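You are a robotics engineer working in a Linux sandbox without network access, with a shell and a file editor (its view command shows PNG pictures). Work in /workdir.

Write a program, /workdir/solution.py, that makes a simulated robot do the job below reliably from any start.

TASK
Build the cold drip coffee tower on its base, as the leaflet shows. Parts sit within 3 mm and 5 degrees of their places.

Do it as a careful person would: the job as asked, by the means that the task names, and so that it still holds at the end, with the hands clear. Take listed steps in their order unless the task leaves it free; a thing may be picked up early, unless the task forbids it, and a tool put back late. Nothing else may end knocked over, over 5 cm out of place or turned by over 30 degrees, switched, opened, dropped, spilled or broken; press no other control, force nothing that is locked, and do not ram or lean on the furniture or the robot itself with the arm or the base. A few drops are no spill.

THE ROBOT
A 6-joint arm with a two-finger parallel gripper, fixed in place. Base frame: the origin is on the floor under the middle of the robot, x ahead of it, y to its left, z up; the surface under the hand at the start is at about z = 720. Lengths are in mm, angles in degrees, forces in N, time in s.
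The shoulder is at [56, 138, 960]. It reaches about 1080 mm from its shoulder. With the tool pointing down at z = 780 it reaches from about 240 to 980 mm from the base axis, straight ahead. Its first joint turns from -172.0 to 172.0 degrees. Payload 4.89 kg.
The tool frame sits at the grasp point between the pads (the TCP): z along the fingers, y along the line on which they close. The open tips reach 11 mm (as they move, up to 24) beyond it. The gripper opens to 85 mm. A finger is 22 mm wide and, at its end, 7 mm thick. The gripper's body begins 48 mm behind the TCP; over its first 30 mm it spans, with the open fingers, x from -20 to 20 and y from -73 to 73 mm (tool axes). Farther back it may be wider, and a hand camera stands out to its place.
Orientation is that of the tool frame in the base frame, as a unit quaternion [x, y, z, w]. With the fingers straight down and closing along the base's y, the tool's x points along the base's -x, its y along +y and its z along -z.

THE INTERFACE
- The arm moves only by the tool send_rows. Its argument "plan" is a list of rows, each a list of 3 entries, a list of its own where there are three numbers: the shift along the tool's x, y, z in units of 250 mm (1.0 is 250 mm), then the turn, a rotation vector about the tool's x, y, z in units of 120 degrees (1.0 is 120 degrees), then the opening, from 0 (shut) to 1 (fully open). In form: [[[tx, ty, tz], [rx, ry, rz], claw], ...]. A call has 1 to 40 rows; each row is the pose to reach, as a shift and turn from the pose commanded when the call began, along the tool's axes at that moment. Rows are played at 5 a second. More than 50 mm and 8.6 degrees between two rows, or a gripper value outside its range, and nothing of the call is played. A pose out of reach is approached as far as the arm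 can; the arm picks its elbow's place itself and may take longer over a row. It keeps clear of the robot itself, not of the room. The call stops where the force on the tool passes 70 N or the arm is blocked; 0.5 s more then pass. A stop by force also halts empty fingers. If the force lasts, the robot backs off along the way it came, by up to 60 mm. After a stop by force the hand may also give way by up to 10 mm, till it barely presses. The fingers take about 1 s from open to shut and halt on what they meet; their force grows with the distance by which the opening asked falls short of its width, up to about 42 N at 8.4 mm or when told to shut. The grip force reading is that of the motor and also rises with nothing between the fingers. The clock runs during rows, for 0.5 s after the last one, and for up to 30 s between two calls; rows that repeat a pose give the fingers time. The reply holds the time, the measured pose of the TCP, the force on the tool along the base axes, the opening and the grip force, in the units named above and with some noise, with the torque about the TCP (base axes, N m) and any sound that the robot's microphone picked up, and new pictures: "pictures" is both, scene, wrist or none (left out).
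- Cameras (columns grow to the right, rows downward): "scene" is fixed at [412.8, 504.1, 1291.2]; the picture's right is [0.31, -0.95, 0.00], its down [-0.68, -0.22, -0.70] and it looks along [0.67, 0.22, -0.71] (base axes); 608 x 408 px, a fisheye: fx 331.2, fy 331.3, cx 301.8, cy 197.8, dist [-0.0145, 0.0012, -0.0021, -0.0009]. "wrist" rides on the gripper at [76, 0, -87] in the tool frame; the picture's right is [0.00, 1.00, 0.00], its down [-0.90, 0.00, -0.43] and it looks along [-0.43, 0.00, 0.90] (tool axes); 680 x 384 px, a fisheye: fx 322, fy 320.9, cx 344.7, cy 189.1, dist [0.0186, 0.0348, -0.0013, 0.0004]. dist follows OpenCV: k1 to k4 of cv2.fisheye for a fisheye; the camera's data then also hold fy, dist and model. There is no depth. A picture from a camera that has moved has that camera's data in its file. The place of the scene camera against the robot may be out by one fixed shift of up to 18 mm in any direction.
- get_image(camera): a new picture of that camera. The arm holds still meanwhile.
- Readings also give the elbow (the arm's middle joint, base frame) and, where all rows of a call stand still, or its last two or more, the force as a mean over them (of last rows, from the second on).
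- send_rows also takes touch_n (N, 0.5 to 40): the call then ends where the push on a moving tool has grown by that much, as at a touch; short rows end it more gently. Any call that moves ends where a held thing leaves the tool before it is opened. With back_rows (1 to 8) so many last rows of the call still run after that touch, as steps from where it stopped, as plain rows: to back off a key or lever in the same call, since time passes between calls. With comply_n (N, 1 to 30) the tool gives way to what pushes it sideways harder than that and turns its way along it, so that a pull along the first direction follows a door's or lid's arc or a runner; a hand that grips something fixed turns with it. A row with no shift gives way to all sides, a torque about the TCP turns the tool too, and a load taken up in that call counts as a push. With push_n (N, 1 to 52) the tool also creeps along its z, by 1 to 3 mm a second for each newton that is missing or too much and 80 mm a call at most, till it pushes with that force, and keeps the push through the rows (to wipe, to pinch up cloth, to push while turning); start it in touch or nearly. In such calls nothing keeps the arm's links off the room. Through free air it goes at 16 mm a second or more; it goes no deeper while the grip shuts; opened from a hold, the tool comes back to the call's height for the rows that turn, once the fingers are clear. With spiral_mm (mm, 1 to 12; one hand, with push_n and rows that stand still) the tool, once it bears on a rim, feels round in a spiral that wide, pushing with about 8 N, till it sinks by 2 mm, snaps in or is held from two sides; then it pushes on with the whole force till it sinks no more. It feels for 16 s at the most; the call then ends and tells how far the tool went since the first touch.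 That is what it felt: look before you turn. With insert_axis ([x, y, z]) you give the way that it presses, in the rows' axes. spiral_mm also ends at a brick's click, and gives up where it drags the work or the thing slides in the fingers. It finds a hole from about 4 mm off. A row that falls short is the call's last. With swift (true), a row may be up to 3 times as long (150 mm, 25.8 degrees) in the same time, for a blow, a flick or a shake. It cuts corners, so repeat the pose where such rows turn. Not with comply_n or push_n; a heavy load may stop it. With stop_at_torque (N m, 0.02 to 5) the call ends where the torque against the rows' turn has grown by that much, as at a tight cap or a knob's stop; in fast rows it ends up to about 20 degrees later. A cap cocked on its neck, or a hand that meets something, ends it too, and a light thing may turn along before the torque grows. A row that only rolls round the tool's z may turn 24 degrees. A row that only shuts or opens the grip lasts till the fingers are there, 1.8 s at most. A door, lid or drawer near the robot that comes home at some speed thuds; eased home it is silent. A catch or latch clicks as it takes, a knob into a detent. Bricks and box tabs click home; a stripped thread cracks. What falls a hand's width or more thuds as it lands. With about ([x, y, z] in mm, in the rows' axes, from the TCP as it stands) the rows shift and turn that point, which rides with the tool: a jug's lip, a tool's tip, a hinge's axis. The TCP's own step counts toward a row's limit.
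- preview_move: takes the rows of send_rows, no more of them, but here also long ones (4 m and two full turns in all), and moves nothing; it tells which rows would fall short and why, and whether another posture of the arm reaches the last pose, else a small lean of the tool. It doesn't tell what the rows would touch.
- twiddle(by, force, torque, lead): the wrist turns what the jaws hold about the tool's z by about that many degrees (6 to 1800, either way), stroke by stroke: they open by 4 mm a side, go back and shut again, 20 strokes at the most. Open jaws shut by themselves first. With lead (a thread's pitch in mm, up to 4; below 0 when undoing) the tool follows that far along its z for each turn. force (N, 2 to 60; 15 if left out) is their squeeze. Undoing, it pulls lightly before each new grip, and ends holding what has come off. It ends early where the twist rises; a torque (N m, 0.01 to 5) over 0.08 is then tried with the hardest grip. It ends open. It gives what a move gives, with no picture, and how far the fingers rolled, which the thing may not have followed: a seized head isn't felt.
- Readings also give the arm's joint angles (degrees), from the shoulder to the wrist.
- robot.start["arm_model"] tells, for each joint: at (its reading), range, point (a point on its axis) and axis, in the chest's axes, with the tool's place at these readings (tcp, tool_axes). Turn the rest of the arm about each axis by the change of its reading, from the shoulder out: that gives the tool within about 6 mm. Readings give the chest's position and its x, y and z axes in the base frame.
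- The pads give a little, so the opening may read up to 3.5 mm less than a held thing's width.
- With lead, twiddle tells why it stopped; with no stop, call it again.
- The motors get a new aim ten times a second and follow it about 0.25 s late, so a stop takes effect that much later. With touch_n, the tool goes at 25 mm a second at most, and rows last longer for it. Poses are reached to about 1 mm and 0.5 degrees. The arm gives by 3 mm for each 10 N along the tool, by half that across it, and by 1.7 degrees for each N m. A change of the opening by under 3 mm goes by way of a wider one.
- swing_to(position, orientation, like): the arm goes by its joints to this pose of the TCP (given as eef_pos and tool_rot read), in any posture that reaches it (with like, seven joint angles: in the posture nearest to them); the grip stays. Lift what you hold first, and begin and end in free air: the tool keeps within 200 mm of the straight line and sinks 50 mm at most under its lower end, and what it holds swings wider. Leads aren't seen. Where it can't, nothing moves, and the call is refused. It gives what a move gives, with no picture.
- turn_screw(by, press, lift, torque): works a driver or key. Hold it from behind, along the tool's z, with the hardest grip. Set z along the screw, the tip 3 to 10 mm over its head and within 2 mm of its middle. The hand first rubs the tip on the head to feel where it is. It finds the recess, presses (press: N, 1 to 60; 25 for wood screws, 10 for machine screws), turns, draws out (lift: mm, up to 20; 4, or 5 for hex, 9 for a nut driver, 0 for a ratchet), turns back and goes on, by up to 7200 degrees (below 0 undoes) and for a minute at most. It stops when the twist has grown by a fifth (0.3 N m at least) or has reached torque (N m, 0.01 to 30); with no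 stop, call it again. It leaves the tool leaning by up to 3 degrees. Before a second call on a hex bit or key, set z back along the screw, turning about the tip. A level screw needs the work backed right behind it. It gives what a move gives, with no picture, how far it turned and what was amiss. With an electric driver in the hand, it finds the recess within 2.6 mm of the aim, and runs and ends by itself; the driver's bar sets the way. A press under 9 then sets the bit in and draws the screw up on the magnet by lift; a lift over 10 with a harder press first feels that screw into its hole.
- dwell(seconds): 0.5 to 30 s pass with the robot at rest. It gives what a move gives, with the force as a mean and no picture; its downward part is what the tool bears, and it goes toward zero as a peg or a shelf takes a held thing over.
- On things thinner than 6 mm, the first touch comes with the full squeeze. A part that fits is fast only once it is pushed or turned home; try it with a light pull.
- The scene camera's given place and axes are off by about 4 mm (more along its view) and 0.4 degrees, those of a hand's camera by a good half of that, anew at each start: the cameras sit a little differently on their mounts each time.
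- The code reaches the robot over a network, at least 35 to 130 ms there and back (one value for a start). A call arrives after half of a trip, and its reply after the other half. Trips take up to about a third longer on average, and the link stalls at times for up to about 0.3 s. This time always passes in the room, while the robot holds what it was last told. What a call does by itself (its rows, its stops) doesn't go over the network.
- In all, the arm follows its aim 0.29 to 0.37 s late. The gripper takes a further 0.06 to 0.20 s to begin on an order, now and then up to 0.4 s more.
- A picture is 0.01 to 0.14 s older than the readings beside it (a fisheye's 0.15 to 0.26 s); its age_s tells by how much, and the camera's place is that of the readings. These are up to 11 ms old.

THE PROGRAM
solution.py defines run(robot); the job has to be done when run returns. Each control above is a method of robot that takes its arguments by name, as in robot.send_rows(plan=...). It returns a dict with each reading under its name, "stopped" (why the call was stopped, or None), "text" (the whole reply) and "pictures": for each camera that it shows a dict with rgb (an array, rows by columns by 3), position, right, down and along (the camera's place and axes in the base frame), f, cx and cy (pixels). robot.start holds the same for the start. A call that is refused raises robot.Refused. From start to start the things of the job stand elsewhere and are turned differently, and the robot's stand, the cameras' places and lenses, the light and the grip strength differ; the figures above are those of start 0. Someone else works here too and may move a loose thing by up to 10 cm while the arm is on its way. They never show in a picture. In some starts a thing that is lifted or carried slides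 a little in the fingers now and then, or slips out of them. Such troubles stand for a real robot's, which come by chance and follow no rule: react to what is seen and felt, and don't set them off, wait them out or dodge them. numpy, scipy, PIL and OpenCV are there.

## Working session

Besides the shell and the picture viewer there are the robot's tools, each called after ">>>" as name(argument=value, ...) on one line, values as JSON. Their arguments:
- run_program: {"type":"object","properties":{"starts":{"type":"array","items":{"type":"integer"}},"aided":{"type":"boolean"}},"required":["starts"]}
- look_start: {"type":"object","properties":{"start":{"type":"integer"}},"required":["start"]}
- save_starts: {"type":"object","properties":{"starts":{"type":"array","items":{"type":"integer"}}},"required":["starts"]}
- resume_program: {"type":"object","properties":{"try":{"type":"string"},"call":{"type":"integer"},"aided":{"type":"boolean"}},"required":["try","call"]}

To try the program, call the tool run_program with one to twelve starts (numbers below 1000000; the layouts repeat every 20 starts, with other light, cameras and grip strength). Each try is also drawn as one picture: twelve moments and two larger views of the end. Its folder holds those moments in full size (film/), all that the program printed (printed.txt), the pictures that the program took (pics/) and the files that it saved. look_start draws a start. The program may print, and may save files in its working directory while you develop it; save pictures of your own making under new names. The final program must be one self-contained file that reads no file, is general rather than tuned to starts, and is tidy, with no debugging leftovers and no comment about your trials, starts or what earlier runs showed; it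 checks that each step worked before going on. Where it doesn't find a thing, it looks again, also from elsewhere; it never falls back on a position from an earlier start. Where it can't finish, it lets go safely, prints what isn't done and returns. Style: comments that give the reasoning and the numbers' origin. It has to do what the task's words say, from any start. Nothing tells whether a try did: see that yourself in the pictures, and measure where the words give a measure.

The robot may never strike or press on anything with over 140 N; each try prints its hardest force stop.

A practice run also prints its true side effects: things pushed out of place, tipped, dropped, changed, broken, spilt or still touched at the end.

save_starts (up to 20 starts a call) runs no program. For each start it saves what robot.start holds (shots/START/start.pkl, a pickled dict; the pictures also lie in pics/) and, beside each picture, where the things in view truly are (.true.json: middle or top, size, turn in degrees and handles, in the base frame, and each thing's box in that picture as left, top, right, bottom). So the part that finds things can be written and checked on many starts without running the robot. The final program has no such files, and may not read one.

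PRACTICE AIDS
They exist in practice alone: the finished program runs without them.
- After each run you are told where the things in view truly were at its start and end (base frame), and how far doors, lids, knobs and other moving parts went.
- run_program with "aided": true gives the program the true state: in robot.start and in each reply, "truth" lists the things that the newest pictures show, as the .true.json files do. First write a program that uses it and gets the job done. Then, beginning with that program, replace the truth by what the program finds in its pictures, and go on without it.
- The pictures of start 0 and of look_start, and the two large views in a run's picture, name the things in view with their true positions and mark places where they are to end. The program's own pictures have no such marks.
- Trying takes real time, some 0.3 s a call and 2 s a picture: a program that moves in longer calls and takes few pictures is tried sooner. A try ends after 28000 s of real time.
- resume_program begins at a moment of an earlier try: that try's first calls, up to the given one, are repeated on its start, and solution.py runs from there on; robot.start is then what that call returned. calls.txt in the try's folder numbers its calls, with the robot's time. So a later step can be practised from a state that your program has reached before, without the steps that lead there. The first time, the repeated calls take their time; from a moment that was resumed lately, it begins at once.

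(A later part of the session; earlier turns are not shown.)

```bash
cd /workdir; cat src/e_task.py
```

```text
# ---------------------------------------------------------------- how things rest

POSTS = (PALE_POST, DARK_POST)
PEGGED = (*POSTS, VALVE)  # these stand on a pin or in a hole, where they may lean
# The two circles (height on the axis, radius) that a part rolls on when it lies on its side.
ROLLS_ON = {VALVE: ((26, 9.8), (74, 7.3)), SPREADER: ((3, 21.8), (39, 4.8)),
            PALE_POST: ((0, 8.3), (88, 8.3)), DARK_POST: ((0, 8.3), (100, 8.3)),
            GLASS: ((0, 28.5), (66, 28.5)), CHAMBER: ((14, 26), (76, 26)), RESERVOIR: ((13, 31), (74, 31))}
# These two are top-heavy on their spouts, and may come to lean on spout and shoulder.
LEANS_ON = {CHAMBER: [((0, 16.4), (14, 26))], RESERVOIR: [((0, 16.4), (12.5, 31))]}


def standing(place, lean=25):
    return place[2, 2] > np.cos(np.radians(lean))


def centred(shape, place):
    """The same way of resting, with the thing's middle over the origin."""
    return shifted(place, -apply(place, shape.middle()) * (1, 1, 0))


def lying(shape, circles, levels):
    """A part on its side with its axis toward x and two of its circles resting at these levels."""
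    (z1, r1), (z2, r2) = circles
    slope = np.arctan((r2 - r1) / (z2 - z1)) + np.arcsin((levels[1] - levels[0]) / (z2 - z1))
    height = levels[0] + r1 * np.cos(slope) - z1 * np.sin(slope)
    return centred(shape, pose(height * UP, turn('y', 90 - np.degrees(slope))))


def rests(shape, table):
    """The ways in which a loose thing may rest, the usual one first. Either end of the valve or
    a post may lie on the rack. A post may reach up to the rack's pins or the base too, or stand
    aslant, wedged on a pin or leaning on its neighbours."""
    feet = {DECK: (RAIL_TOP, 0), VALVE: (), PALE_POST: (RACK_TOP, 0), DARK_POST: (RACK_TOP, 0)}.get(shape, (0,))
    levels = table + np.array([0] + [RACK_TOP] * (shape in PEGGED) + [BASE_TOP] * (shape in POSTS))
    aslant = [pose((table + RACK_TOP + 4) * UP, turn('y', lean)) for lean in (14, 28, 43, 60) if shape in POSTS]
    return ([pose((table + z) * UP) for z in feet] + [centred(shape, place) for place in aslant]
            + [lying(shape, ROLLS_ON[shape], pair) for pair in product(levels, repeat=2) if shape in ROLLS_ON]
            + [lying(shape, circles, (table, table)) for circles in LEANS_ON.get(shape, ())])


def turns(shape, rest):
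    """The turns about the vertical that make a resting thing look different."""
    if shape in (BASE, DECK, RACK):
        return np.arange(-90, 90, 2)
    if shape is FULL_RACK:
        return np.arange(0, 360, 1.5)
    return np.arange(0, 360, 6) if shape is PUMP or not standing(rest, 10) else (0,)


def footing(shape, place):
    """The frame that a resting thing turns and tips about: at its foot, or its lowest point."""
    if standing(place):
        return pose(place[:3, 3])
    points = apply(place, shape.hull())
    return pose(points[points[:, 2].argmin()], turn('z', heading(place[:3, 2])))


def fit_fallen(views, shape, place, apart_from):
    """Pull a part that has fallen over onto the edges, from a rough place."""
    grid, frame, steep = {0: (-4, 4, 2), 1: (-4, 4, 2)}, pose(place[:3, 3]), standing(place, 65)
    if shape in POSTS:  # its pin is placed best, and it may rest in ways between those tried
        sway = (-9, 9, 3) if steep else (-3, 3, 1.5)
        grid, frame = {0: (-2, 2, 1), 1: (-2, 2, 1), 3: sway, 4: sway}, place @ pose(105 * UP)
    place = nudged(place, search(views, shape, place, grid, frame, apart_from), frame)
    rises = shape in POSTS and len(views) > 1  # it takes two views to tell a height
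    place = refine(views, shape, place, (2, 2, rises, 2 * steep, 2, 3), footing(shape, place), None, apart_from)
    if shape is GLASS:  # its outline is the same from both ends, but its floor is thick
        ends = place, place @ pose(shape.height() * UP, turn('x', 180))
        return max(ends, key=lambda end: agreement(views, GLASS_FLOOR, end, apart_from))
    return place


def around(part, reach):
    """A window of the worktop round a part."""
    x, y = part.middle()[:2]
    return x - reach, y - reach, x + reach, y + reach


# ---------------------------------------------------------------- grips and seats

# width: what the pads close on. tip: height of the fingertips on the standing part.
# bite: how far above the fingertips the hold's middle lies.
Grip = namedtuple('Grip', 'width tip bite')
GRIPS = {GLASS: Grip(56.6, 38, 14), CORK: Grip(58.6, 5.5, 5), CHAMBER: Grip(51.6, 48, 14),
         SPREADER: Grip(9.4, 22, 9), RESERVOIR: Grip(62, 46, 14), LID: Grip(18, 14.5, 7),
         VALVE: Grip(14.5, 61.5, 7), PALE_POST: Grip(17, 62, 13), DARK_POST: Grip(17, 72, 14),
         # A deck is wider than the hand opens: one finger goes into its middle hole, where its
         # corners bear 13.5 from the centre, and the other onto a long side, 52.5 from it.
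         DECK: Grip(39, -4, 9)}
# Where along its axis a lying part may be taken, nearest to its balance first.
ACROSS = {GLASS: (33, 12, 54), CHAMBER: (44, 25, 65), RESERVOIR: (43, 24, 63),
          PALE_POST: (50, 75, 25, 12), DARK_POST: (50, 75, 25, 90, 12)}
YAWS = np.arange(0, 360, 15)
OVER_TABLE = 1  # the fingertips' height when they take what lies flat
HOVER = 105  # from this far above a grip, the camera has the part in the middle of its picture


def lying_grip(part, width, along, yaw, pitch, aside=0, depth=12):
    """The tool with its pads on a lying part's axis, so far along it, and their lowest corner so
    deep under it, or just over the table. At a yaw of 0 the camera looks from foot to top."""
    middle = apply(part.pose, along * UP)
    depth = min(middle[2] - part.hull()[:, 2].min() - OVER_TABLE, depth)
    sin, cos = np.sin(np.radians(abs(pitch))), np.cos(np.radians(pitch))
    across = min(depth / (sin + 1e-9), 22) / 2  # 22: a finger's width
    contact = (aside - np.sign(pitch) * (11 - across), 0, tip_reach(width) - (depth - across * sin) / cos)
    return pose(middle, down(heading(part.pose[:3, 2]) + yaw, pitch)) @ pose(np.negative(contact))


def grips(part, table):
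    """Ways to take a part that is to be set upright, best first: each a width, and poses of
    the tool that hold the part alike."""
    width, tip, bite = GRIPS[part.shape]
    if not standing(part.pose):
        # The fingers lean toward the part's foot, so the hand leans as far to stand it up.
        # A yaw of 0 shows the camera the part's side, the other one only its top.
        for yaw, pitch in (0, 45), (0, 35), (0, 62), (180, -45), (180, -35):
            yield width, [lying_grip(part, width, tip + bite, yaw, pitch)]
        return
    tip = max(tip, table + OVER_TABLE - part.pose[2, 3])
    for pitch in (0, -8, 8, -16, 16, -26, 26, -38, 38):
        lean = np.radians(abs(pitch))
        height = tip + bite * np.cos(lean) + 11 * np.sin(lean)  # 11: half a finger
        for side in ((33, -33) if part.shape is DECK else (0,)):
            tool = pose((0, side, height), down(0, pitch)) @ pose((0, 0, bite - tip_reach(width)))
            yield width, [part.pose @ pose(rotation=turn('z', yaw)) @ tool
                          for yaw in ((0, 180) if part.shape is DECK else YAWS)]


def flat_grips(part):
    """Ways to take a lying part that stays lying: across it, or else by its two ends. A shallow
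    grip on a vessel keeps the fingers above a board that it has rolled against."""
    (width, tip, bite), length = GRIPS[part.shape], part.shape.height()
    ways = [(width, along, 0, 0, depth) for depth in ((12, 3) if part.shape.clear else (12,))
            for along in ACROSS.get(part.shape, [tip + bite])]
    if part.shape is VALVE:
        ways += [(9.4, 11, 0, 0, 12)]  # by its needle
        ways += [(length, length / 2, 90, aside, 12) for aside in (0, 4, -4)]
    for pitch, (width, along, yaw, aside, depth), flip in product((0, -20, 20, -35, 35), ways, (0, 180)):
        if not (pitch and aside):
            yield width, [lying_grip(part, width, along, yaw + flip, pitch, aside, depth)]


class Seat:
    """Where a part belongs: at a point of another part, or on the shoulders of four posts."""

    def __init__(self, supports, point):
        self.supports, self.point = supports, point
        self.entry = supports[0].shape.height() - point[2]  # how deep the part goes in

    @property
    def pose(self):
        points = np.array([apply(thing.pose, self.point) for thing in self.supports])
        if len(points) == 1:
            return pose(points[0])
        spokes = (points - points.mean(0))[:, :2] @ (1, 1j)
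        yaw = np.angle(spokes @ np.conj(np.array(CORNERS) @ (1, 1j)), deg=True)
        return pose(points.mean(0), turn('z', yaw))

    def tools(self, hold):
        """The poses of the tool that put a part, held like this, on the seat."""
        yaws = YAWS if len(self.supports) == 1 else (0, 180)
        return [self.pose @ pose(rotation=turn('z', yaw)) @ inverse(hold) for yaw in yaws]

    def touched(self):
        """The support that the hand may come as near to as the part's grip brings it."""
        return self.supports if len(self.supports) == 1 else []


class Spot:
    """A place to leave a part at for a while: on the table, or where it was taken from."""
    supports, entry = (), 14  # as deep as the rack's pins go

    def __init__(self, shape, place):
        self.pose, self.yaws = place, YAWS if len(turns(shape, place)) == 1 else (0,)

    def tools(self, hold):
        return [self.pose @ pose(rotation=turn('z', yaw)) @ inverse(hold) for yaw in self.yaws]

    def touched(self):
        return []


# room: the least gap to other things, at the part and at its seat.
Plan = namedtuple('Plan', 'room tool width opening')


class Stuck(Exception):
    """The job can't go on."""


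class Setback(Stuck):
    """A step went wrong in a way that another try may mend."""


class Lost(Setback):
    """A part is not where it was thought to be."""


class Hemmed(Setback):
    """Other things leave the hand no room to take a part."""


# ---------------------------------------------------------------- the job

WORKTOP = (120, -220, 1080, 820)  # the part of the table that the arm reaches
ALL_ROUND = (-110, 0, 110)  # turns of the hand that put the camera on three sides of a thing
LOOSE = (CORK, SPREADER, CHAMBER, RESERVOIR, GLASS, LID, VALVE)
# Agreements: the bare table gives up to 0.2, a part in plain sight 0.5 to 0.85.
FAINT, LIKELY, SURE = 0.2, 0.3, 0.42


class Builder:
    def __init__(self, robot):
        self.arm, self.camera = Arm(robot), Camera(robot.start)
        self.table = 720.0  # as the task gives it, until the fingers have felt it
        self.base = self.rack = self.socket = self.rails = None
        self.fixtures, self.loose, self.built, self.first_views = [], [], [], []
        self.held = self.hold = self.width = None  # the part in the hand, its pose and its width there
        self.latest = self.origin = None  # the part that the hand last went for, and where that was

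    def things(self, *apart_from):
        return [t for t in self.fixtures + self.loose + self.built if t not in apart_from]

    # ---- moving

    def room(self, tools):
        load = None if self.held is None else apply(self.hold, self.held.shape.hull())
        return self.arm.room(tools, max(self.arm.width, self.arm.opening), self.things(self.held), self.table, load)

    def raised(self, tool, level):
        """The pose lifted to this level, and moved in or out as far as the arm's reach asks."""
        tool = shifted(tool, (level - tool[2, 3]) * UP)
        inward = unit((self.arm.shoulder - tool[:3, 3]) * (1, 1, 0))
        options = (shifted(tool, pull * inward) for pull in sorted(range(-200, 300, 25), key=abs))
        return next((t for t in options if self.arm.links(t) is not None), tool)

    def check_grip(self):
        """Shut fingers close further as soon as the part has left them."""
        if self.held is not None:
            self.held.pose = self.arm.tool @ self.hold
            if abs(self.arm.width - self.width + 1) > 5:
                self.held = None
                raise Lost('it slipped out of the fingers')

    def go(self, *poses, step=48):
        arrived = self.arm.move(*poses, step=step)
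        self.check_grip()
        if not arrived:
            raise Setback(f"the arm did not get there ({self.arm.reply['stopped'] or 'out of reach'})")

    def travel(self, goal):
        """Go to a pose in free air, by the lowest way that keeps clear of everything."""
        def reached(way):  # the arm may stand just outside the reach that its model allows
            return list(dropwhile(lambda t: self.arm.links(t) is None, self.arm.path([start, *way], 40))) or way

        start = self.arm.aim
        # A way needs no more room than its ends have, but it never leads into anything.
        wanted = min(20, self.room(reached([start, goal])[:1]) - 1, max(self.room([goal]) - 1, 0))
        level, tight = max(start[2, 3], goal[2, 3]), []
        for rise in (None, 0, 35, 70, 110, 160, 220, 290):
            way = [goal] if rise is None else [self.raised(start, level + rise), self.raised(goal, level + rise), goal]
            gap = self.room(reached(way))
            if gap < max(wanted, 0):
                tight.append((gap, way))
            elif self.arm.reaches(way):
                return self.go(*way)
        for gap, way in sorted(tight, key=lambda entry: -entry[0]):
            if gap > min(wanted, 0) and self.arm.reaches(way):
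                return self.go(*way)
        raise Setback('the arm has no free way')

    def rise(self, height):
        """Straight up, and gently for the first 25 mm."""
        start = self.arm.aim
        self.go(*[shifted(start, h * UP) for h in (25, height) if h <= height], step=25)

    def back_off(self):
        """Draw the empty hand up out of whatever it is in, and open it."""
        for _ in range(5):
            if self.arm.room([self.arm.aim], 85, self.things(), self.table) > 10:
                break
            self.arm.move(shifted(self.arm.aim, 30 * UP), step=25)
        self.arm.grip(85)

    def look(self):
        reply = self.arm.picture()
        self.check_grip()
        view = View(self.camera, reply, self.things())
        save_view(self, view, reply)  # DEV
        return view

    def look_from(self, tool):
        """A view from this pose, or from as little above it as the things round it allow."""
        options = (self.raised(tool, tool[2, 3] + rise) for rise in range(0, 300, 20))
        self.travel(next((t for t in options if self.room([t]) > 15), tool))
        return self.look()

    def look_down(self, thing, height, yaws):
        """Views with the hand so high over a thing, turned from straight ahead by these angles."""
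        point = np.r_[thing.middle()[:2], thing.hull()[:, 2].min() + height]
        ahead = self.arm.plane(pose(point, down(0)))
        return [self.look_from(pose(point, down(ahead + yaw))) for yaw in yaws]

    # ---- finding

    def survey(self, turned):
< truncated lines 310-599 >
...n.tool, HOVER * UP))
            views = [self.look()]
            if not self.find_again(part, views):
                raise Lost('it is not where it was')
            if np.abs(apply(part.pose @ relative, (0, 0, -60)) - apply(plan.tool, (0, 0, -60))).max() > 5:
                continue
            # Look again from just above it: that is more exact, and it may have been moved.
            above = part.hull()[:, 2].max() + 14 - apply(plan.tool, (0, 0, tip_reach(plan.opening)))[2]
            self.arm.opening = plan.opening
            self.go(shifted(part.pose @ relative, above * UP), step=30)
            views.append(self.look())
            if self.measure(part, views[1:], least=LIKELY) and self.measure(part, views):
                self.go(shifted(part.pose @ relative, above * UP))
                return plan._replace(tool=part.pose @ relative)
            self.go(shifted(plan.tool, HOVER * UP))
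        raise Lost('it is not seen clearly')

    def take(self, part, seat):
        self.latest, self.origin = part, part.pose
        _, tool, width, opening = self.approach(part, seat)
        if self.arm.feel(tool) and self.arm.tool[2, 3] > tool[2, 3] + 2:
            self.rise(HOVER)
            raise Setback('the fingers met something')
        at = self.arm.tool
        self.arm.grip(0)
        note('grip', self.arm.width, self.arm.reply['grip_force'], 'miss', (inverse(at) @ tool)[:3, 3], 'F', self.arm.reply['contact_force'])  # DEV
        if not width - 5 < self.arm.width < width + 2:
            self.arm.grip(opening)
            self.rise(HOVER)
            raise Lost('the fingers did not close on it')
        # The pads centre the part between them, and a deck's hole centres it on the finger too.
        miss = (inverse(at) @ tool)[:3, 3] * (part.shape is not DECK, 0, 1)
        self.held, self.hold, self.width, self.origin = part, pose(miss) @ inverse(tool) @ part.pose, width, part.pose
        self.rise(HOVER)

    # ---- placing

    def check_hold(self):
        """Look how the part sits in the fingers, where it may have slid; gives the view."""
        view, part = self.look(), self.held
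        pads = view.tool @ pose((0, 0, tip_reach(self.width) - GRIPS[part.shape].bite))
        wide = part.shape is DECK
        score, place = follow([view], part, view.tool @ self.hold, pads,
                              (0.5, 0.4 + wide, 0.3, 0.3, 0.5, wide), (1.5, 0.4 + wide, 4, 0.5 + 2 * wide, 4, 2 * wide),
                              {0: (-6, 6, 1), 2: (-3, 14, 1), 4: (-16, 16, 2)})
        note('hold', score, delta(view.tool @ self.hold, place, pads), 'w', self.arm.width, true_of(self, part, place))  # DEV
        keep(view, part, place, 'hold')  # DEV
        if score >= LIKELY:
            self.hold = inverse(view.tool) @ place
        return view

    def viewpoint(self, goal, seat):
        """A pose near the seat from which the camera sees it past the part in the hand."""
        ahead, aside = unit(-goal[:3, 0] * (1, 1, 0)), goal[:3, 1]
        options = []
        for lift, forward, side in product((45, 90), (0, 35, 70), (0, 70, -70, 115, -115)):
            tool = shifted(goal, (seat.entry + lift) * UP + forward * ahead + side * aside)
            screens = [t for t in self.things(self.held) if not t.shape.clear] + [Thing(self.held.shape, tool @ self.hold)]
            sight = Sight(self.camera, tool, self.arm.width, screens)
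            seen = sum(len(sight.edges(t.shape, t.pose, [t])[0]) for t in seat.supports)
            options.append((seen / np.sqrt(np.linalg.norm(sight.eye[:3, 3] - seat.pose[:3, 3])), tool))
        options.sort(key=lambda entry: -entry[0])
        return next((tool for _, tool in options if self.room([tool]) > 15), shifted(goal, HOVER * UP))

    def insert(self, goal, seat, tries):
        """Lower the part to the goal. Where it lands on a rim, lift it and try the likeliest
        spot beside that one: chamfers and play catch about 1.2 mm, the aim is good to 0.8."""
        def caught(offset):
            return np.exp(-(np.linalg.norm(spots - offset, axis=1) / 1.2) ** 4)

        # A harder push helps a pin along its chamfer. The shallow plugs of the cork and the lid
        # have none, and would only be tilted in the fingers; the hard table is met slowly too.
        entry = seat.entry
        pushes = ((3, 4), (8, 4)) if seat.supports and entry > 8 else ((3, 1.2),)
        spots = np.array(list(product(np.linspace(-4, 4, 21), np.linspace(-4, 4, 21), [0])))
        belief = np.exp(-np.linalg.norm(spots, axis=1) / 0.8)
        for _ in range(tries):
            offset = max(spots, key=lambda spot: belief @ caught(spot))
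            self.go(shifted(goal, offset + (entry + 5) * UP), step=15)
            for force, step in pushes:
                felt = self.arm.feel(shifted(goal, offset - 6 * UP), force, step)
                self.check_grip()
                miss = self.arm.tool[:3, 3] - goal[:3, 3]
                note('down', force, offset[:2], 'short', miss[2], 'at', miss[:2], 'F', self.arm.reply['contact_force'], felt)  # DEV
                if miss[2] < 1:
                    break
            if felt and miss[2] < min(entry / 2, 4):
                return True
            belief *= 1 - 0.85 * caught(miss * (1, 1, 0))
            self.go(shifted(goal, offset + (entry + 5) * UP), step=15)
        return False

    def release(self):
        """Open just enough, and draw the hand straight up."""
        self.held = None
        self.arm.grip(min(self.width + 7, 85))
        self.rise(HOVER - 15)
        self.arm.grip(85)

    def put(self, seat):
        """Set the part in the hand on a seat or a spot, and let go."""
        part = self.held
        for tries in (3, 6, 9):
            gap, goal = self.best_of(seat.tools(self.hold), self.width + 7, [part, *seat.touched()])
            note('put', gap, ypr(goal))  # DEV
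            if gap < 0:
                raise Setback('the hand has no room to set it down')
            turned = inverse(seat.pose) @ goal @ self.hold
            if seat.supports:
                self.travel(self.viewpoint(goal, seat))
                view = self.check_hold()
                if not any([self.measure(support, [view], LIKELY) for support in seat.supports]):
                    self.relocate(seat.supports[0])
            self.travel(shifted(seat.pose @ turned @ inverse(self.hold), (seat.entry + 22) * UP))
            self.check_hold()
            if self.insert(seat.pose @ turned @ inverse(self.hold), seat, tries):
                part.pose = seat.pose @ turned
                return self.release()
            self.rise(25)
        raise Setback('it does not go in')

    def inspect(self, part, seat):
        """Measure a part on its seat from two sides, which tells its height too."""
        part.pose, spins = seat.pose, part.shape is DECK
        views, tool = [self.look()], self.arm.aim
        yaw = wrap(heading(tool[:3, 1]) - 90 - self.arm.plane(tool))
        views += self.look_down(part, tool[2, 3] - seat.pose[2, 3], [yaw - np.copysign(110, yaw)])
        score, fit = follow(views, part, seat.pose, seat.pose, (1, 1, 0, 0.2, 0.2, spins), (1.5, 1.5, 3, 3, 3, 2 * spins),
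                            {0: (-4, 4, 1), 1: (-4, 4, 1), 2: (0, 8, 2)})
        note('inspect', part.shape.name, score, delta(seat.pose, fit, pose(seat.pose[:3, 3])), STATE['follow'], true_of(self, part, fit))  # DEV
        keep(views[0], part, fit, 'inspect'), keep(views[1], part, fit, 'inspect')  # DEV
        if score < LIKELY:
            raise Lost('it is not seen on its seat')
        part.pose = fit
        if np.linalg.norm(fit[:3, 3] - seat.pose[:3, 3]) > 3 or angle_between(fit[:3, 2], UP) > 5:
            raise Setback('it does not sit right')

    # ---- making room, and standing up what lies

    def clearings(self, part):
        """Points on the table before the rails with plenty of room round them, the nearest first."""
        points = [apply(self.rails.pose, (x, y, 0)) for x in range(-300, 151, 75) for y in range(-420, -119, 75)]
        points = [p for p in points if min(t.distance(p[None] + 8 * UP)[0] for t in self.things(part)) > 85]
        return sorted(points, key=lambda point: np.linalg.norm(point - part.middle()))

    def make_room(self, part):
        """Move the nearest standing part that may be in the hand's way to a clearing."""
        gaps = {t: t.distance(part.hull()).min() for t in self.loose
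                if t is not part and t.shape not in (DECK, VALVE) and standing(t.pose)}
        for other in sorted((t for t in gaps if gaps[t] < 90), key=gaps.get):
            for point in [p for p in self.clearings(other) if part.distance(p[None])[0] > 130][:3]:
                spot = Spot(other.shape, pose(point))
                if self.plan(other, spot).tool is not None:
                    self.take(other, spot)
                    return self.put(spot)
        raise Lost('nothing that is in its way can be moved')

    def lay_aside(self, part):
        """Move a lying part that is hemmed in to where the hand can take it to stand it up."""
        flat = lying(part.shape, ROLLS_ON[part.shape], (0, 0))
        for point, yaw in product(self.clearings(part), sorted(wrap(YAWS[::3]), key=abs)):
            there = Thing(part.shape, pose(point, turn('z', heading(part.pose[:3, 2]) + yaw)) @ flat)
            if any(self.best_of(tools, width + 16, [part])[0] >= 12 for width, tools in grips(there, self.table)):
                spot = Spot(part.shape, there.pose)
                if self.plan(part, spot).tool is not None:
                    self.take(part, spot)
                    return self.put(spot)

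    def stand_up(self, part):
        """Stand a lying part up with the hand leaning, to take it anew from straight above:
        the valve in the rack's socket, a post on a free pin, anything else on the table."""
        if part.shape is VALVE:
            stands = [Seat([self.socket], (0, 0, SOCKET.height() - 25))]  # 25: up to its collar
        elif part.shape in POSTS:
            stands = [Seat([self.rack], (*slot, RACK_TOP)) for slot in RACK_SLOTS]
            stands = [seat for seat in stands if not self.taken(part.shape, seat.pose, [part, self.rack])]
        else:
            stands = [Spot(part.shape, pose(point)) for point in self.clearings(part)]
        if all(self.plan(part, stand).room < 5 for stand in stands[:4]):
            self.lay_aside(part)
        if not stands:
            raise Stuck(f'there is no room to stand the {part.shape.name} up')
        stand = max(stands[:4], key=lambda stand: min(self.plan(part, stand).room, 5))
        self.take(part, stand)
        self.put(stand)

    # ---- building

    def next_part(self, shape):
        """Of like parts, the one that the growing tower would hem in most goes first, and one
        that lies goes last, when fewer stand round it."""
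        def rank(part):
            tools, tower = next(grips(part, self.table))[1], [Thing(TOWER, self.base.pose)]
            return not standing(part.pose, 65), max(self.arm.room([tool], 85, tower, -np.inf) for tool in tools)

        if not any(t.shape is shape for t in self.loose):
            self.origin = pose(self.socket.pose[:3, 3] - 50 * UP)  # unknown; the valve lies near the rack
            self.loose.append(Thing(shape, self.origin))
            self.seek(self.loose[-1])
        return min((t for t in self.loose if t.shape is shape), key=rank)

    def fit(self, shape, seat):
        """Bring a part to its seat, with new tries after setbacks."""
        part, trouble, arrived = self.next_part(shape), None, False
        for _ in range(25):
            try:
                if self.held is not None:
                    self.put(Spot(self.held.shape, self.origin))
                elif arrived:  # also when it slipped just over the seat: it may have dropped in
                    self.inspect(part, seat)
                    self.loose.remove(part)
                    self.built.append(part)
                    return part
                elif trouble is Lost:
                    self.seek(self.latest)
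                    part, trouble = self.next_part(shape), None
                elif trouble is Hemmed:
                    trouble = None
                    self.make_room(part)
                elif not standing(part.pose):
                    self.stand_up(part)
                else:
                    self.take(part, seat)
                    self.put(seat)
            except Setback as setback:
                print(f'{shape.name}: {setback}; trying again')
                note('SETBACK', shape.name, setback)  # DEV
                trouble = Lost if trouble is Lost else type(setback)
                if self.held is None:
                    self.back_off()
            arrived = not arrived and apart(part.pose, seat.pose) < 10
        raise Stuck(f'the {shape.name} could not be fitted')

    def build(self):
        """The leaflet's steps. Each seat is where the part's foot comes to lie on its support."""
        self.take_stock()
        base = self.base
        glass = self.fit(GLASS, Seat([base], (0, 0, RECESS_FLOOR)))
        self.fit(CORK, Seat([glass], (0, 0, 66 - 6.7)))  # its plug goes into the glass
        pale = [self.fit(PALE_POST, Seat([base], (*corner, BASE_TOP))) for corner in CORNERS]
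        deck = self.fit(DECK, Seat(pale, (0, 0, 88)))
        chamber = self.fit(CHAMBER, Seat([deck], (0, 0, 10 - 14)))  # its spout goes through the deck
        self.fit(SPREADER, Seat([chamber], (0, 0, 49)))  # on the coffee
        dark = [self.fit(DARK_POST, Seat([post], (0, 0, 88 + 10))) for post in pale]  # on the deck
        deck = self.fit(DECK, Seat(dark, (0, 0, 100)))
        reservoir = self.fit(RESERVOIR, Seat([deck], (0, 0, 10 - 12)))
        self.fit(VALVE, Seat([reservoir], (0, 0, 17 - 25)))  # its collar on the reservoir's floor
        self.fit(LID, Seat([reservoir], (0, 0, 74 - 6)))

    def withdraw(self):
        """Leave the hand empty and clear of everything. What it holds goes back to where it
        came from, or else straight down till it rests."""
        with suppress(Stuck):
            if self.held is not None:
                self.put(Spot(self.held.shape, self.origin))
        with suppress(Stuck):
            if self.held is not None:
                any(self.arm.feel(shifted(self.arm.aim, -150 * UP)) for _ in range(3))
                self.release()
        self.back_off()


STEPS = (['catch glass', 'cork ring'] + 4 * ['pale post'] + ['lower deck', 'coffee chamber', 'drip spreader']
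         + 4 * ['dark post'] + ['upper deck', 'reservoir', 'valve', 'lid'])


def run(robot):
    builder = Builder(robot)
    try:
        builder.build()
        print('The tower is built.')
    except (Stuck, robot.Refused) as problem:
        print(f"Stopped: {problem}. Not fitted: {', '.join(STEPS[len(builder.built[1:]):])}.")
    with suppress(robot.Refused):
        builder.withdraw()
```

```bash
cd /workdir; sed -n 305,605p src/e_task.py
```

```text
        return [self.look_from(pose(point, down(ahead + yaw))) for yaw in yaws]

    # ---- finding

    def survey(self, turned):
        """Views of the whole worktop from two arcs, 380 mm above it."""
        self.arm.opening, views = 85, []
        for radius, bearing in (400, 0), (400, 36), (400, 68), (690, 57), (690, 36), (690, 15), (690, -6):
            eye = self.arm.shoulder * (1, 1, 0) + turn('z', bearing + turned) @ (radius, 0, self.table + 380)
            axes = down(bearing + turned, 10)
            views.append(self.look_from(pose(eye - axes @ self.camera.mount[:3, 3], axes)))
        return views

    def candidates(self, chart, shape, ways=None, apart_from=()):
        """Places in the chart's window that look like the shape resting in one of these ways,
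        by default its usual one. Gives (agreement, pose), best first."""
        found, views = [], chart.views
        for rest in ways or rests(shape, self.table)[:1]:
            yaws = turns(shape, rest)
            if standing(rest, 10) or shape is VALVE:
                spread = (2, 2, 0, 0, 2 * (shape is VALVE), 3 * (len(yaws) > 1))
                for place in chart.matches(shape, rest, yaws, 8):
                    place = refine(views, shape, place, spread, footing(shape, place), None, apart_from)
                    found.append((agreement(views, shape, place, apart_from), place))
                continue
            # What has fallen over looks much the same turned round, so each sector of turns has its
            # say. Any straight edge passes for one of its sides: edges seen at first don't count.
            for sector in np.array_split(yaws, 6):
                for place in chart.matches(shape, rest, sector, 3):
                    place = fit_fallen(views, shape, place, apart_from)
                    score = agreement(views, shape, place, apart_from)
                    if score > FAINT:
                        score -= max(agreement(self.first_views, shape, place), 0)
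                        if shape in POSTS:  # a pin in plain sight is marked 0.7
                            score += 0.3 * (chart.marked(shape, place) - 0.7) - 0.15 * self.floats(shape, place, apart_from)
                        found.append((score, place))
        return sorted(found, key=lambda entry: -entry[0])

    def floats(self, shape, place, apart_from):
        """Whether a fallen post is sunk in the table, or has a half that rests on nothing known.
        A steep one may be held by its foot alone."""
        halves = np.split(apply(place, np.outer(np.linspace(0, 100, 26), UP)), 2)[:2 - standing(place, 40)]
        gaps = [min(half[:, 2].min() - self.table, *(t.distance(half).min() for t in self.things(*apart_from)))
                for half in halves]
        return max(gaps) > shape.girth() + 2.5 or apply(place, shape.hull())[:, 2].min() < self.table - 2

    def taken(self, shape, place, apart_from=()):
        """Whether another known thing stands at this place. A part that fell over may have
        pushed a light one aside, so a fifth of it may reach into that one's old place."""
        if standing(place, 10):
            core, others = place[:3, 3] + np.outer(np.arange(3, 40, 6), UP), self.things(self.rails, *apart_from)
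            others = [t for t in others if not (t is self.rack and shape in POSTS)]  # its pins go into them
            return any(t.distance(core).min() < 1 for t in others)
        core = apply(place, np.outer(np.arange(3, shape.height(), 3), UP))
        return any((t.distance(core) < 1).mean() > 0.2 * (shape is not VALVE) for t in self.things(*apart_from))

    def take_stock(self):
        """Find everything, with more views from elsewhere as long as something is missing."""
        for turned in (0, -12, 12):
            with suppress(Setback):
                views = self.survey(turned)
                self.first_views = self.first_views or views[:]
                if self.find_kit(views) and self.calibrate(views) and self.find_kit(views):
                    break
        else:
            raise Stuck('the base, the decks and the rack were not all found')
        views += self.sort_posts()
        # The valve may hide behind the posts; it lies too low to be in the way, so it can wait.
        if self.find_loose(views) - {VALVE}:
            views += self.survey(turned + 8)
            self.find_loose(views)
        for score, place in self.candidates(Chart(views, around(self.rack, 260), 1.5, 50), PUMP):
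            if score > LIKELY and not self.taken(PUMP, place):
                self.fixtures.append(Thing(PUMP, place))
                note('pump', score, apply(inverse(self.rack.pose), place[:3, 3])[:2])  # DEV
        self.measure(self.base, self.look_down(self.base, 125, (90, -90)))

    def find_kit(self, views):
        """Enter the base, the decks and the posts, with what holds them and the leaflets behind."""
        for view in views:
            view.screen([])
        chart = Chart(views, WORKTOP, 2, 130)
        found = [entry for shape, count in ((BASE, 1), (FULL_RACK, 1), (DECK, 2))
                 for entry in self.candidates(chart, shape)[:count]]
        note('kit', np.array([score for score, _ in found]) * 100)  # DEV
        if len(found) < 4 or min(score for score, _ in found) < LIKELY:
            return False
        base, rack, *decks = (place for _, place in found)
        # The decks lie in a row on two rails, and the leaflet leans back 28 degrees behind them.
        middle = (decks[0][:3, 3] + decks[1][:3, 3]) / 2
        row = pose((*middle[:2], self.table), decks[0][:3, :3])
        if row[:3, 1] @ (middle - self.arm.shoulder) < 0:
            row = row @ pose(rotation=turn('z', 180))
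        foot = row @ pose((0, 68, 0))
        sheets = foot @ pose(rotation=turn('x', -28))
        change = search(views, LEAFLETS, sheets, {0: (-90, 90, 4), 1: (-30, 30, 2.5), 5: (-8, 8, 1)}, foot)
        note('leaflet', change, agreement(views, LEAFLETS, nudged(sheets, change, foot)))  # DEV
        self.base, self.rack, self.rails = Thing(BASE, base), Thing(RACK, rack), Thing(RAILS, row)
        self.socket = Thing(SOCKET, rack @ pose((*RACK_SOCKET, 0)))
        self.fixtures = [self.socket, self.rack, self.rails, Thing(LEAFLETS, nudged(sheets, change, foot))]
        self.loose = [Thing(DECK, place) for place in decks]
        self.loose += [Thing(DARK_POST, rack @ pose((*slot, RACK_TOP))) for slot in RACK_SLOTS]
        self.built = [self.base]
        for view in views:
            view.screen(self.things())
        return True

    def find_loose(self, views):
        """Enter the small parts, the clearest first; gives the shapes that were not found."""
        self.loose = [t for t in self.loose if t.shape not in LOOSE]
        chart, missing = Chart(views, WORKTOP, 2, 90), set(LOOSE)
        found = [(score, shape, place) for shape in LOOSE for score, place in self.candidates(chart, shape)]
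        for score, shape, place in sorted(found, key=lambda entry: -entry[0]):
            if shape in missing and score > LIKELY and not self.taken(shape, place):
                self.loose.append(Thing(shape, place))
                missing.remove(shape)
                note('found', shape.name, score, place[:2, 3], true_of(self, self.loose[-1], place))  # DEV
        return missing

    def calibrate(self, views):
        """The camera's mount is a few mm out, the fits less than one. Views of a deck from three
        sides and two heights show by how much, once the fingers have felt how high it lies.
        False if the views can't be brought to agree."""
        decks = [t for t in self.loose if t.shape is DECK]
        deck = min(decks, key=lambda t: np.linalg.norm(t.pose[:3, 3] - self.arm.shoulder))
        close = [self.look_down(deck, height, [yaw])[0]
                 for yaw, height in ((-120, 150), (-120, 70), (0, 70), (0, 150), (120, 150), (120, 70))]
        tips = [deck.pose @ pose((0, 0, DECK.height() + tip_reach(85)), down(yaw)) for yaw in (90, -90)]
        tool = self.best_of(tips, 85, [deck])[1]
        self.travel(shifted(tool, 35 * UP))
        felt = self.arm.feel(shifted(tool, -15 * UP))
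        error = self.arm.tool[2, 3] - tool[2, 3]
        self.rise(50)
        note('table', error, felt)  # DEV
        if not felt:
            return False
        if abs(error) > 1.5:  # a touch tells the height to about 1 mm
            self.table += error
            for thing in self.things():
                thing.pose = shifted(thing.pose, error * UP)
        calibrate(self.camera, views + close, decks)
        note('calib', self.camera.error, min(agreement([view], DECK, deck.pose, [deck]) for view in close))  # DEV
        return all(agreement([view], DECK, deck.pose, [deck]) > FAINT for view in close)

    def sort_posts(self):
        """Tell the four pale posts from the dark ones by their shoulders, which are 12 mm lower."""
        views = self.look_down(self.rack, 175, (100, 0, -100))
        self.measure(self.rack, views)
        self.socket.pose = self.rack.pose @ pose((*RACK_SOCKET, 0))
        posts = [t for t in self.loose if t.shape in POSTS]
        for post, slot in zip(posts, RACK_SLOTS):
            post.pose = self.rack.pose @ pose((*slot, RACK_TOP))
        paleness = [agreement(views, PALE_POST, t.pose, [t]) - agreement(views, DARK_POST, t.pose, [t]) for t in posts]
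        for k in np.argsort(paleness)[4:]:
            posts[k].shape = PALE_POST
        note('posts', np.sort(paleness) * 100)  # DEV
        return views

    def measure(self, thing, views, least=SURE):
        """Fit a thing closely; False, and no change, if the pictures don't show it there."""
        leans = thing.shape in PEGGED and standing(thing.pose)
        tips, spins = leans or not standing(thing.pose), len(turns(thing.shape, thing.pose)) > 1
        grid = {k: (-4, 4, 1) for k in (0, 1)} | {k: (-8, 8, 2) for k in (3, 4) if leans}
        small, large = (1, 1, 0, 0.2 * leans, 0.2 * tips, spins), (1.5, 1.5, 0, 3 * leans, 3 * tips, 2 * spins)
        if thing.shape in POSTS and not standing(thing.pose, 10):  # what it rests on is only a guess
            small = large = (2, 2, 3, 2 * leans, 3, 2)
        score, fit = follow(views, thing, thing.pose, footing(thing.shape, thing.pose), small, large, grid)
        note_fit(self, views, thing, fit, score)  # DEV
        if score >= SURE:
            thing.pose = fit
        return score >= least

    def spot(self, part, views, reach, ways):
        """Find a part within reach of its last place, resting in one of these ways."""
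        for score, place in self.candidates(Chart(views, around(part, reach), 1, 90), part.shape, ways, [part]):
            if not self.taken(part.shape, place, [part]):
                note('spot', part.shape.name, score, place[:3, 3], 'tilt', angle_between(place[:3, 2], UP), true_of(self, part, place))  # DEV
                keep(views[-1], part, place, 'spot')  # DEV
                if score > SURE - 0.04:
                    part.pose = place
                    return True
                break
        return False

    def racked(self):
        """The rack and all that stands on it."""
        parts = [t for t in self.loose if t.shape in PEGGED and standing(t.pose)]
        return [self.rack, self.socket] + [t for t in parts if self.rack.distance(t.pose[None, :3, 3])[0] < 3]

    def relocate(self, thing):
        """Find the tower or the rack that a thing belongs to again, in case it was moved."""
        group = self.built if thing in self.built else self.racked()
        board = [t for t in group if t.shape in (BASE, DECK, RACK)][-1]
        views = self.look_down(board, 220, (70, -70))
        chart = Chart(views, around(board, 125), 1.5, 130)
        score, place = max(self.candidates(chart, board.shape, [centred(board.shape, board.pose)], group),
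                           key=lambda entry: entry[0], default=(0, None))
        note('RELOCATE', board.shape.name, score, None if place is None else delta(board.pose, place, board.pose))  # DEV
        if score < SURE:
            raise Setback(f'the {board.shape.name} is not seen')
        move = place @ inverse(board.pose)
        for member in group:
            member.pose = move @ member.pose
        for view in views:
            view.screen(self.things())
        return views

    def guesses(self, part):
        """Places where a lost part may be: round its last one, and then wherever the worktop
        shows something like it that was not there at first."""
        shape, known = part.shape, [t for t in self.things() if t.shape not in (RACK, LEAFLETS)]
        for turned in (None, 0, -12, 12):
            if turned is None:
                chart = Chart(self.look_down(part, 260, ALL_ROUND), around(part, 200), 1.5, 90)
            else:
                chart = Chart(self.survey(turned), WORKTOP, 2.5, 90)
                for view, earlier in zip(chart.views, self.first_views):
                    view.keep_news(earlier, known, self.table)
            found = self.candidates(chart, shape, rests(shape, self.table))
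            note('guesses', turned, [(round(float(s), 2), apply(p, shape.middle()).round().tolist()) for s, p in found if not self.taken(shape, p)][:3], truth_now(part))  # DEV
            least = LIKELY if turned is None else FAINT
            found = [Thing(shape, place) for score, place in found if score > least and not self.taken(shape, place)]
            for _ in range(3):
                if found:
                    yield found[0].pose
                    found = [t for t in found if np.linalg.norm(t.middle() - found[0].middle()) > 30]

    def seek(self, part):
        """Find a lost part: on the rack if it came from there, else by a close look at each guess."""
        ways, last = rests(part.shape, self.table), part.middle()
        part.pose = self.origin
        if part in self.racked() and self.measure(part, self.relocate(part)):
            return
        part.pose = shifted(ways[0], last * (1, 1, 0))
        self.loose.remove(part)
        try:
            for part.pose in self.guesses(part):
                with suppress(Setback):
                    if self.spot(part, self.look_down(part, 170, ALL_ROUND), 40, ways):
                        return
        finally:
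            self.loose.append(part)
        raise Stuck(f'the {part.shape.name} is nowhere to be seen')

    # ---- taking

    def best_of(self, tools, width, apart_from=()):
        """Of poses to come down on, the one with most room, as (room, pose). 12 mm are room
        enough; then the one with the wrist nearest to the middle of its roll is best."""
        tools = sorted(tools, key=lambda t: abs(self.arm.stance(t)[6]))
        best = (-np.inf, tools[0])
        for tool in tools:
            way = [shifted(tool, height * UP) for height in (0, 20, 50, HOVER)]
            gap = self.arm.room(way, width, self.things(*apart_from), self.table)
            if gap > best[0] + 1:
                best = gap, tool
            if gap >= 12:
                break
        return best

    def plan(self, part, seat):
        """The first way to take a part that has 5 mm of room both there and at its seat, or
        else the one that has most."""
        best = Plan(0, None, None, None)
        ways = grips(part, self.table) if standing(seat.pose) else flat_grips(part)
        for (width, tools), spare in product(ways, (16, 8)):
            opening = min(width + spare, 85)
            gap, tool = self.best_of(tools, opening, [part])
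            if gap > best.room + 0.5:
                gap = min(gap, self.best_of(seat.tools(inverse(tool) @ part.pose), width + 7, [part, *seat.touched()])[0])
                if gap > best.room + 0.5:
                    best = Plan(gap, tool, width, opening)
            if best.room >= 5:
                break
        return best

    def find_again(self, part, views):
        """Whether a part is still there, or as near as someone may have moved it."""
        if part in self.racked() or standing(part.pose) and part.pose[2, 3] > self.table + RAIL_TOP + 1:
            return self.measure(part, views)
        if standing(part.pose) or part.shape is VALVE:
            ways = [rest for rest in rests(part.shape, self.table) if standing(rest) == standing(part.pose)]
            return self.spot(part, views, 125, ways)
        return self.spot(part, views, 20, [centred(part.shape, part.pose)])  # two views have told how it lies

    def approach(self, part, seat):
        """Bring the open fingers just above the part; gives the plan to grip it by."""
        for _ in range(5):
            plan = self.plan(part, seat)
            if plan.tool is None:
                raise Hemmed('the hand has no room to take it there')
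            relative = inverse(part.pose) @ plan.tool
            note('take', part.shape.name, part.pose[:3, 3], 'yaw,pitch', ypr(plan.tool), 'open', plan.opening, 'room', plan.room)  # DEV
            self.arm.opening = 85
            self.travel(shifted(plan.tool, HOVER * UP))
            views = [self.look()]
            if not self.find_again(part, views):
                raise Lost('it is not where it was')
            if np.abs(apply(part.pose @ relative, (0, 0, -60)) - apply(plan.tool, (0, 0, -60))).max() > 5:
                continue
            # Look again from just above it: that is more exact, and it may have been moved.
```

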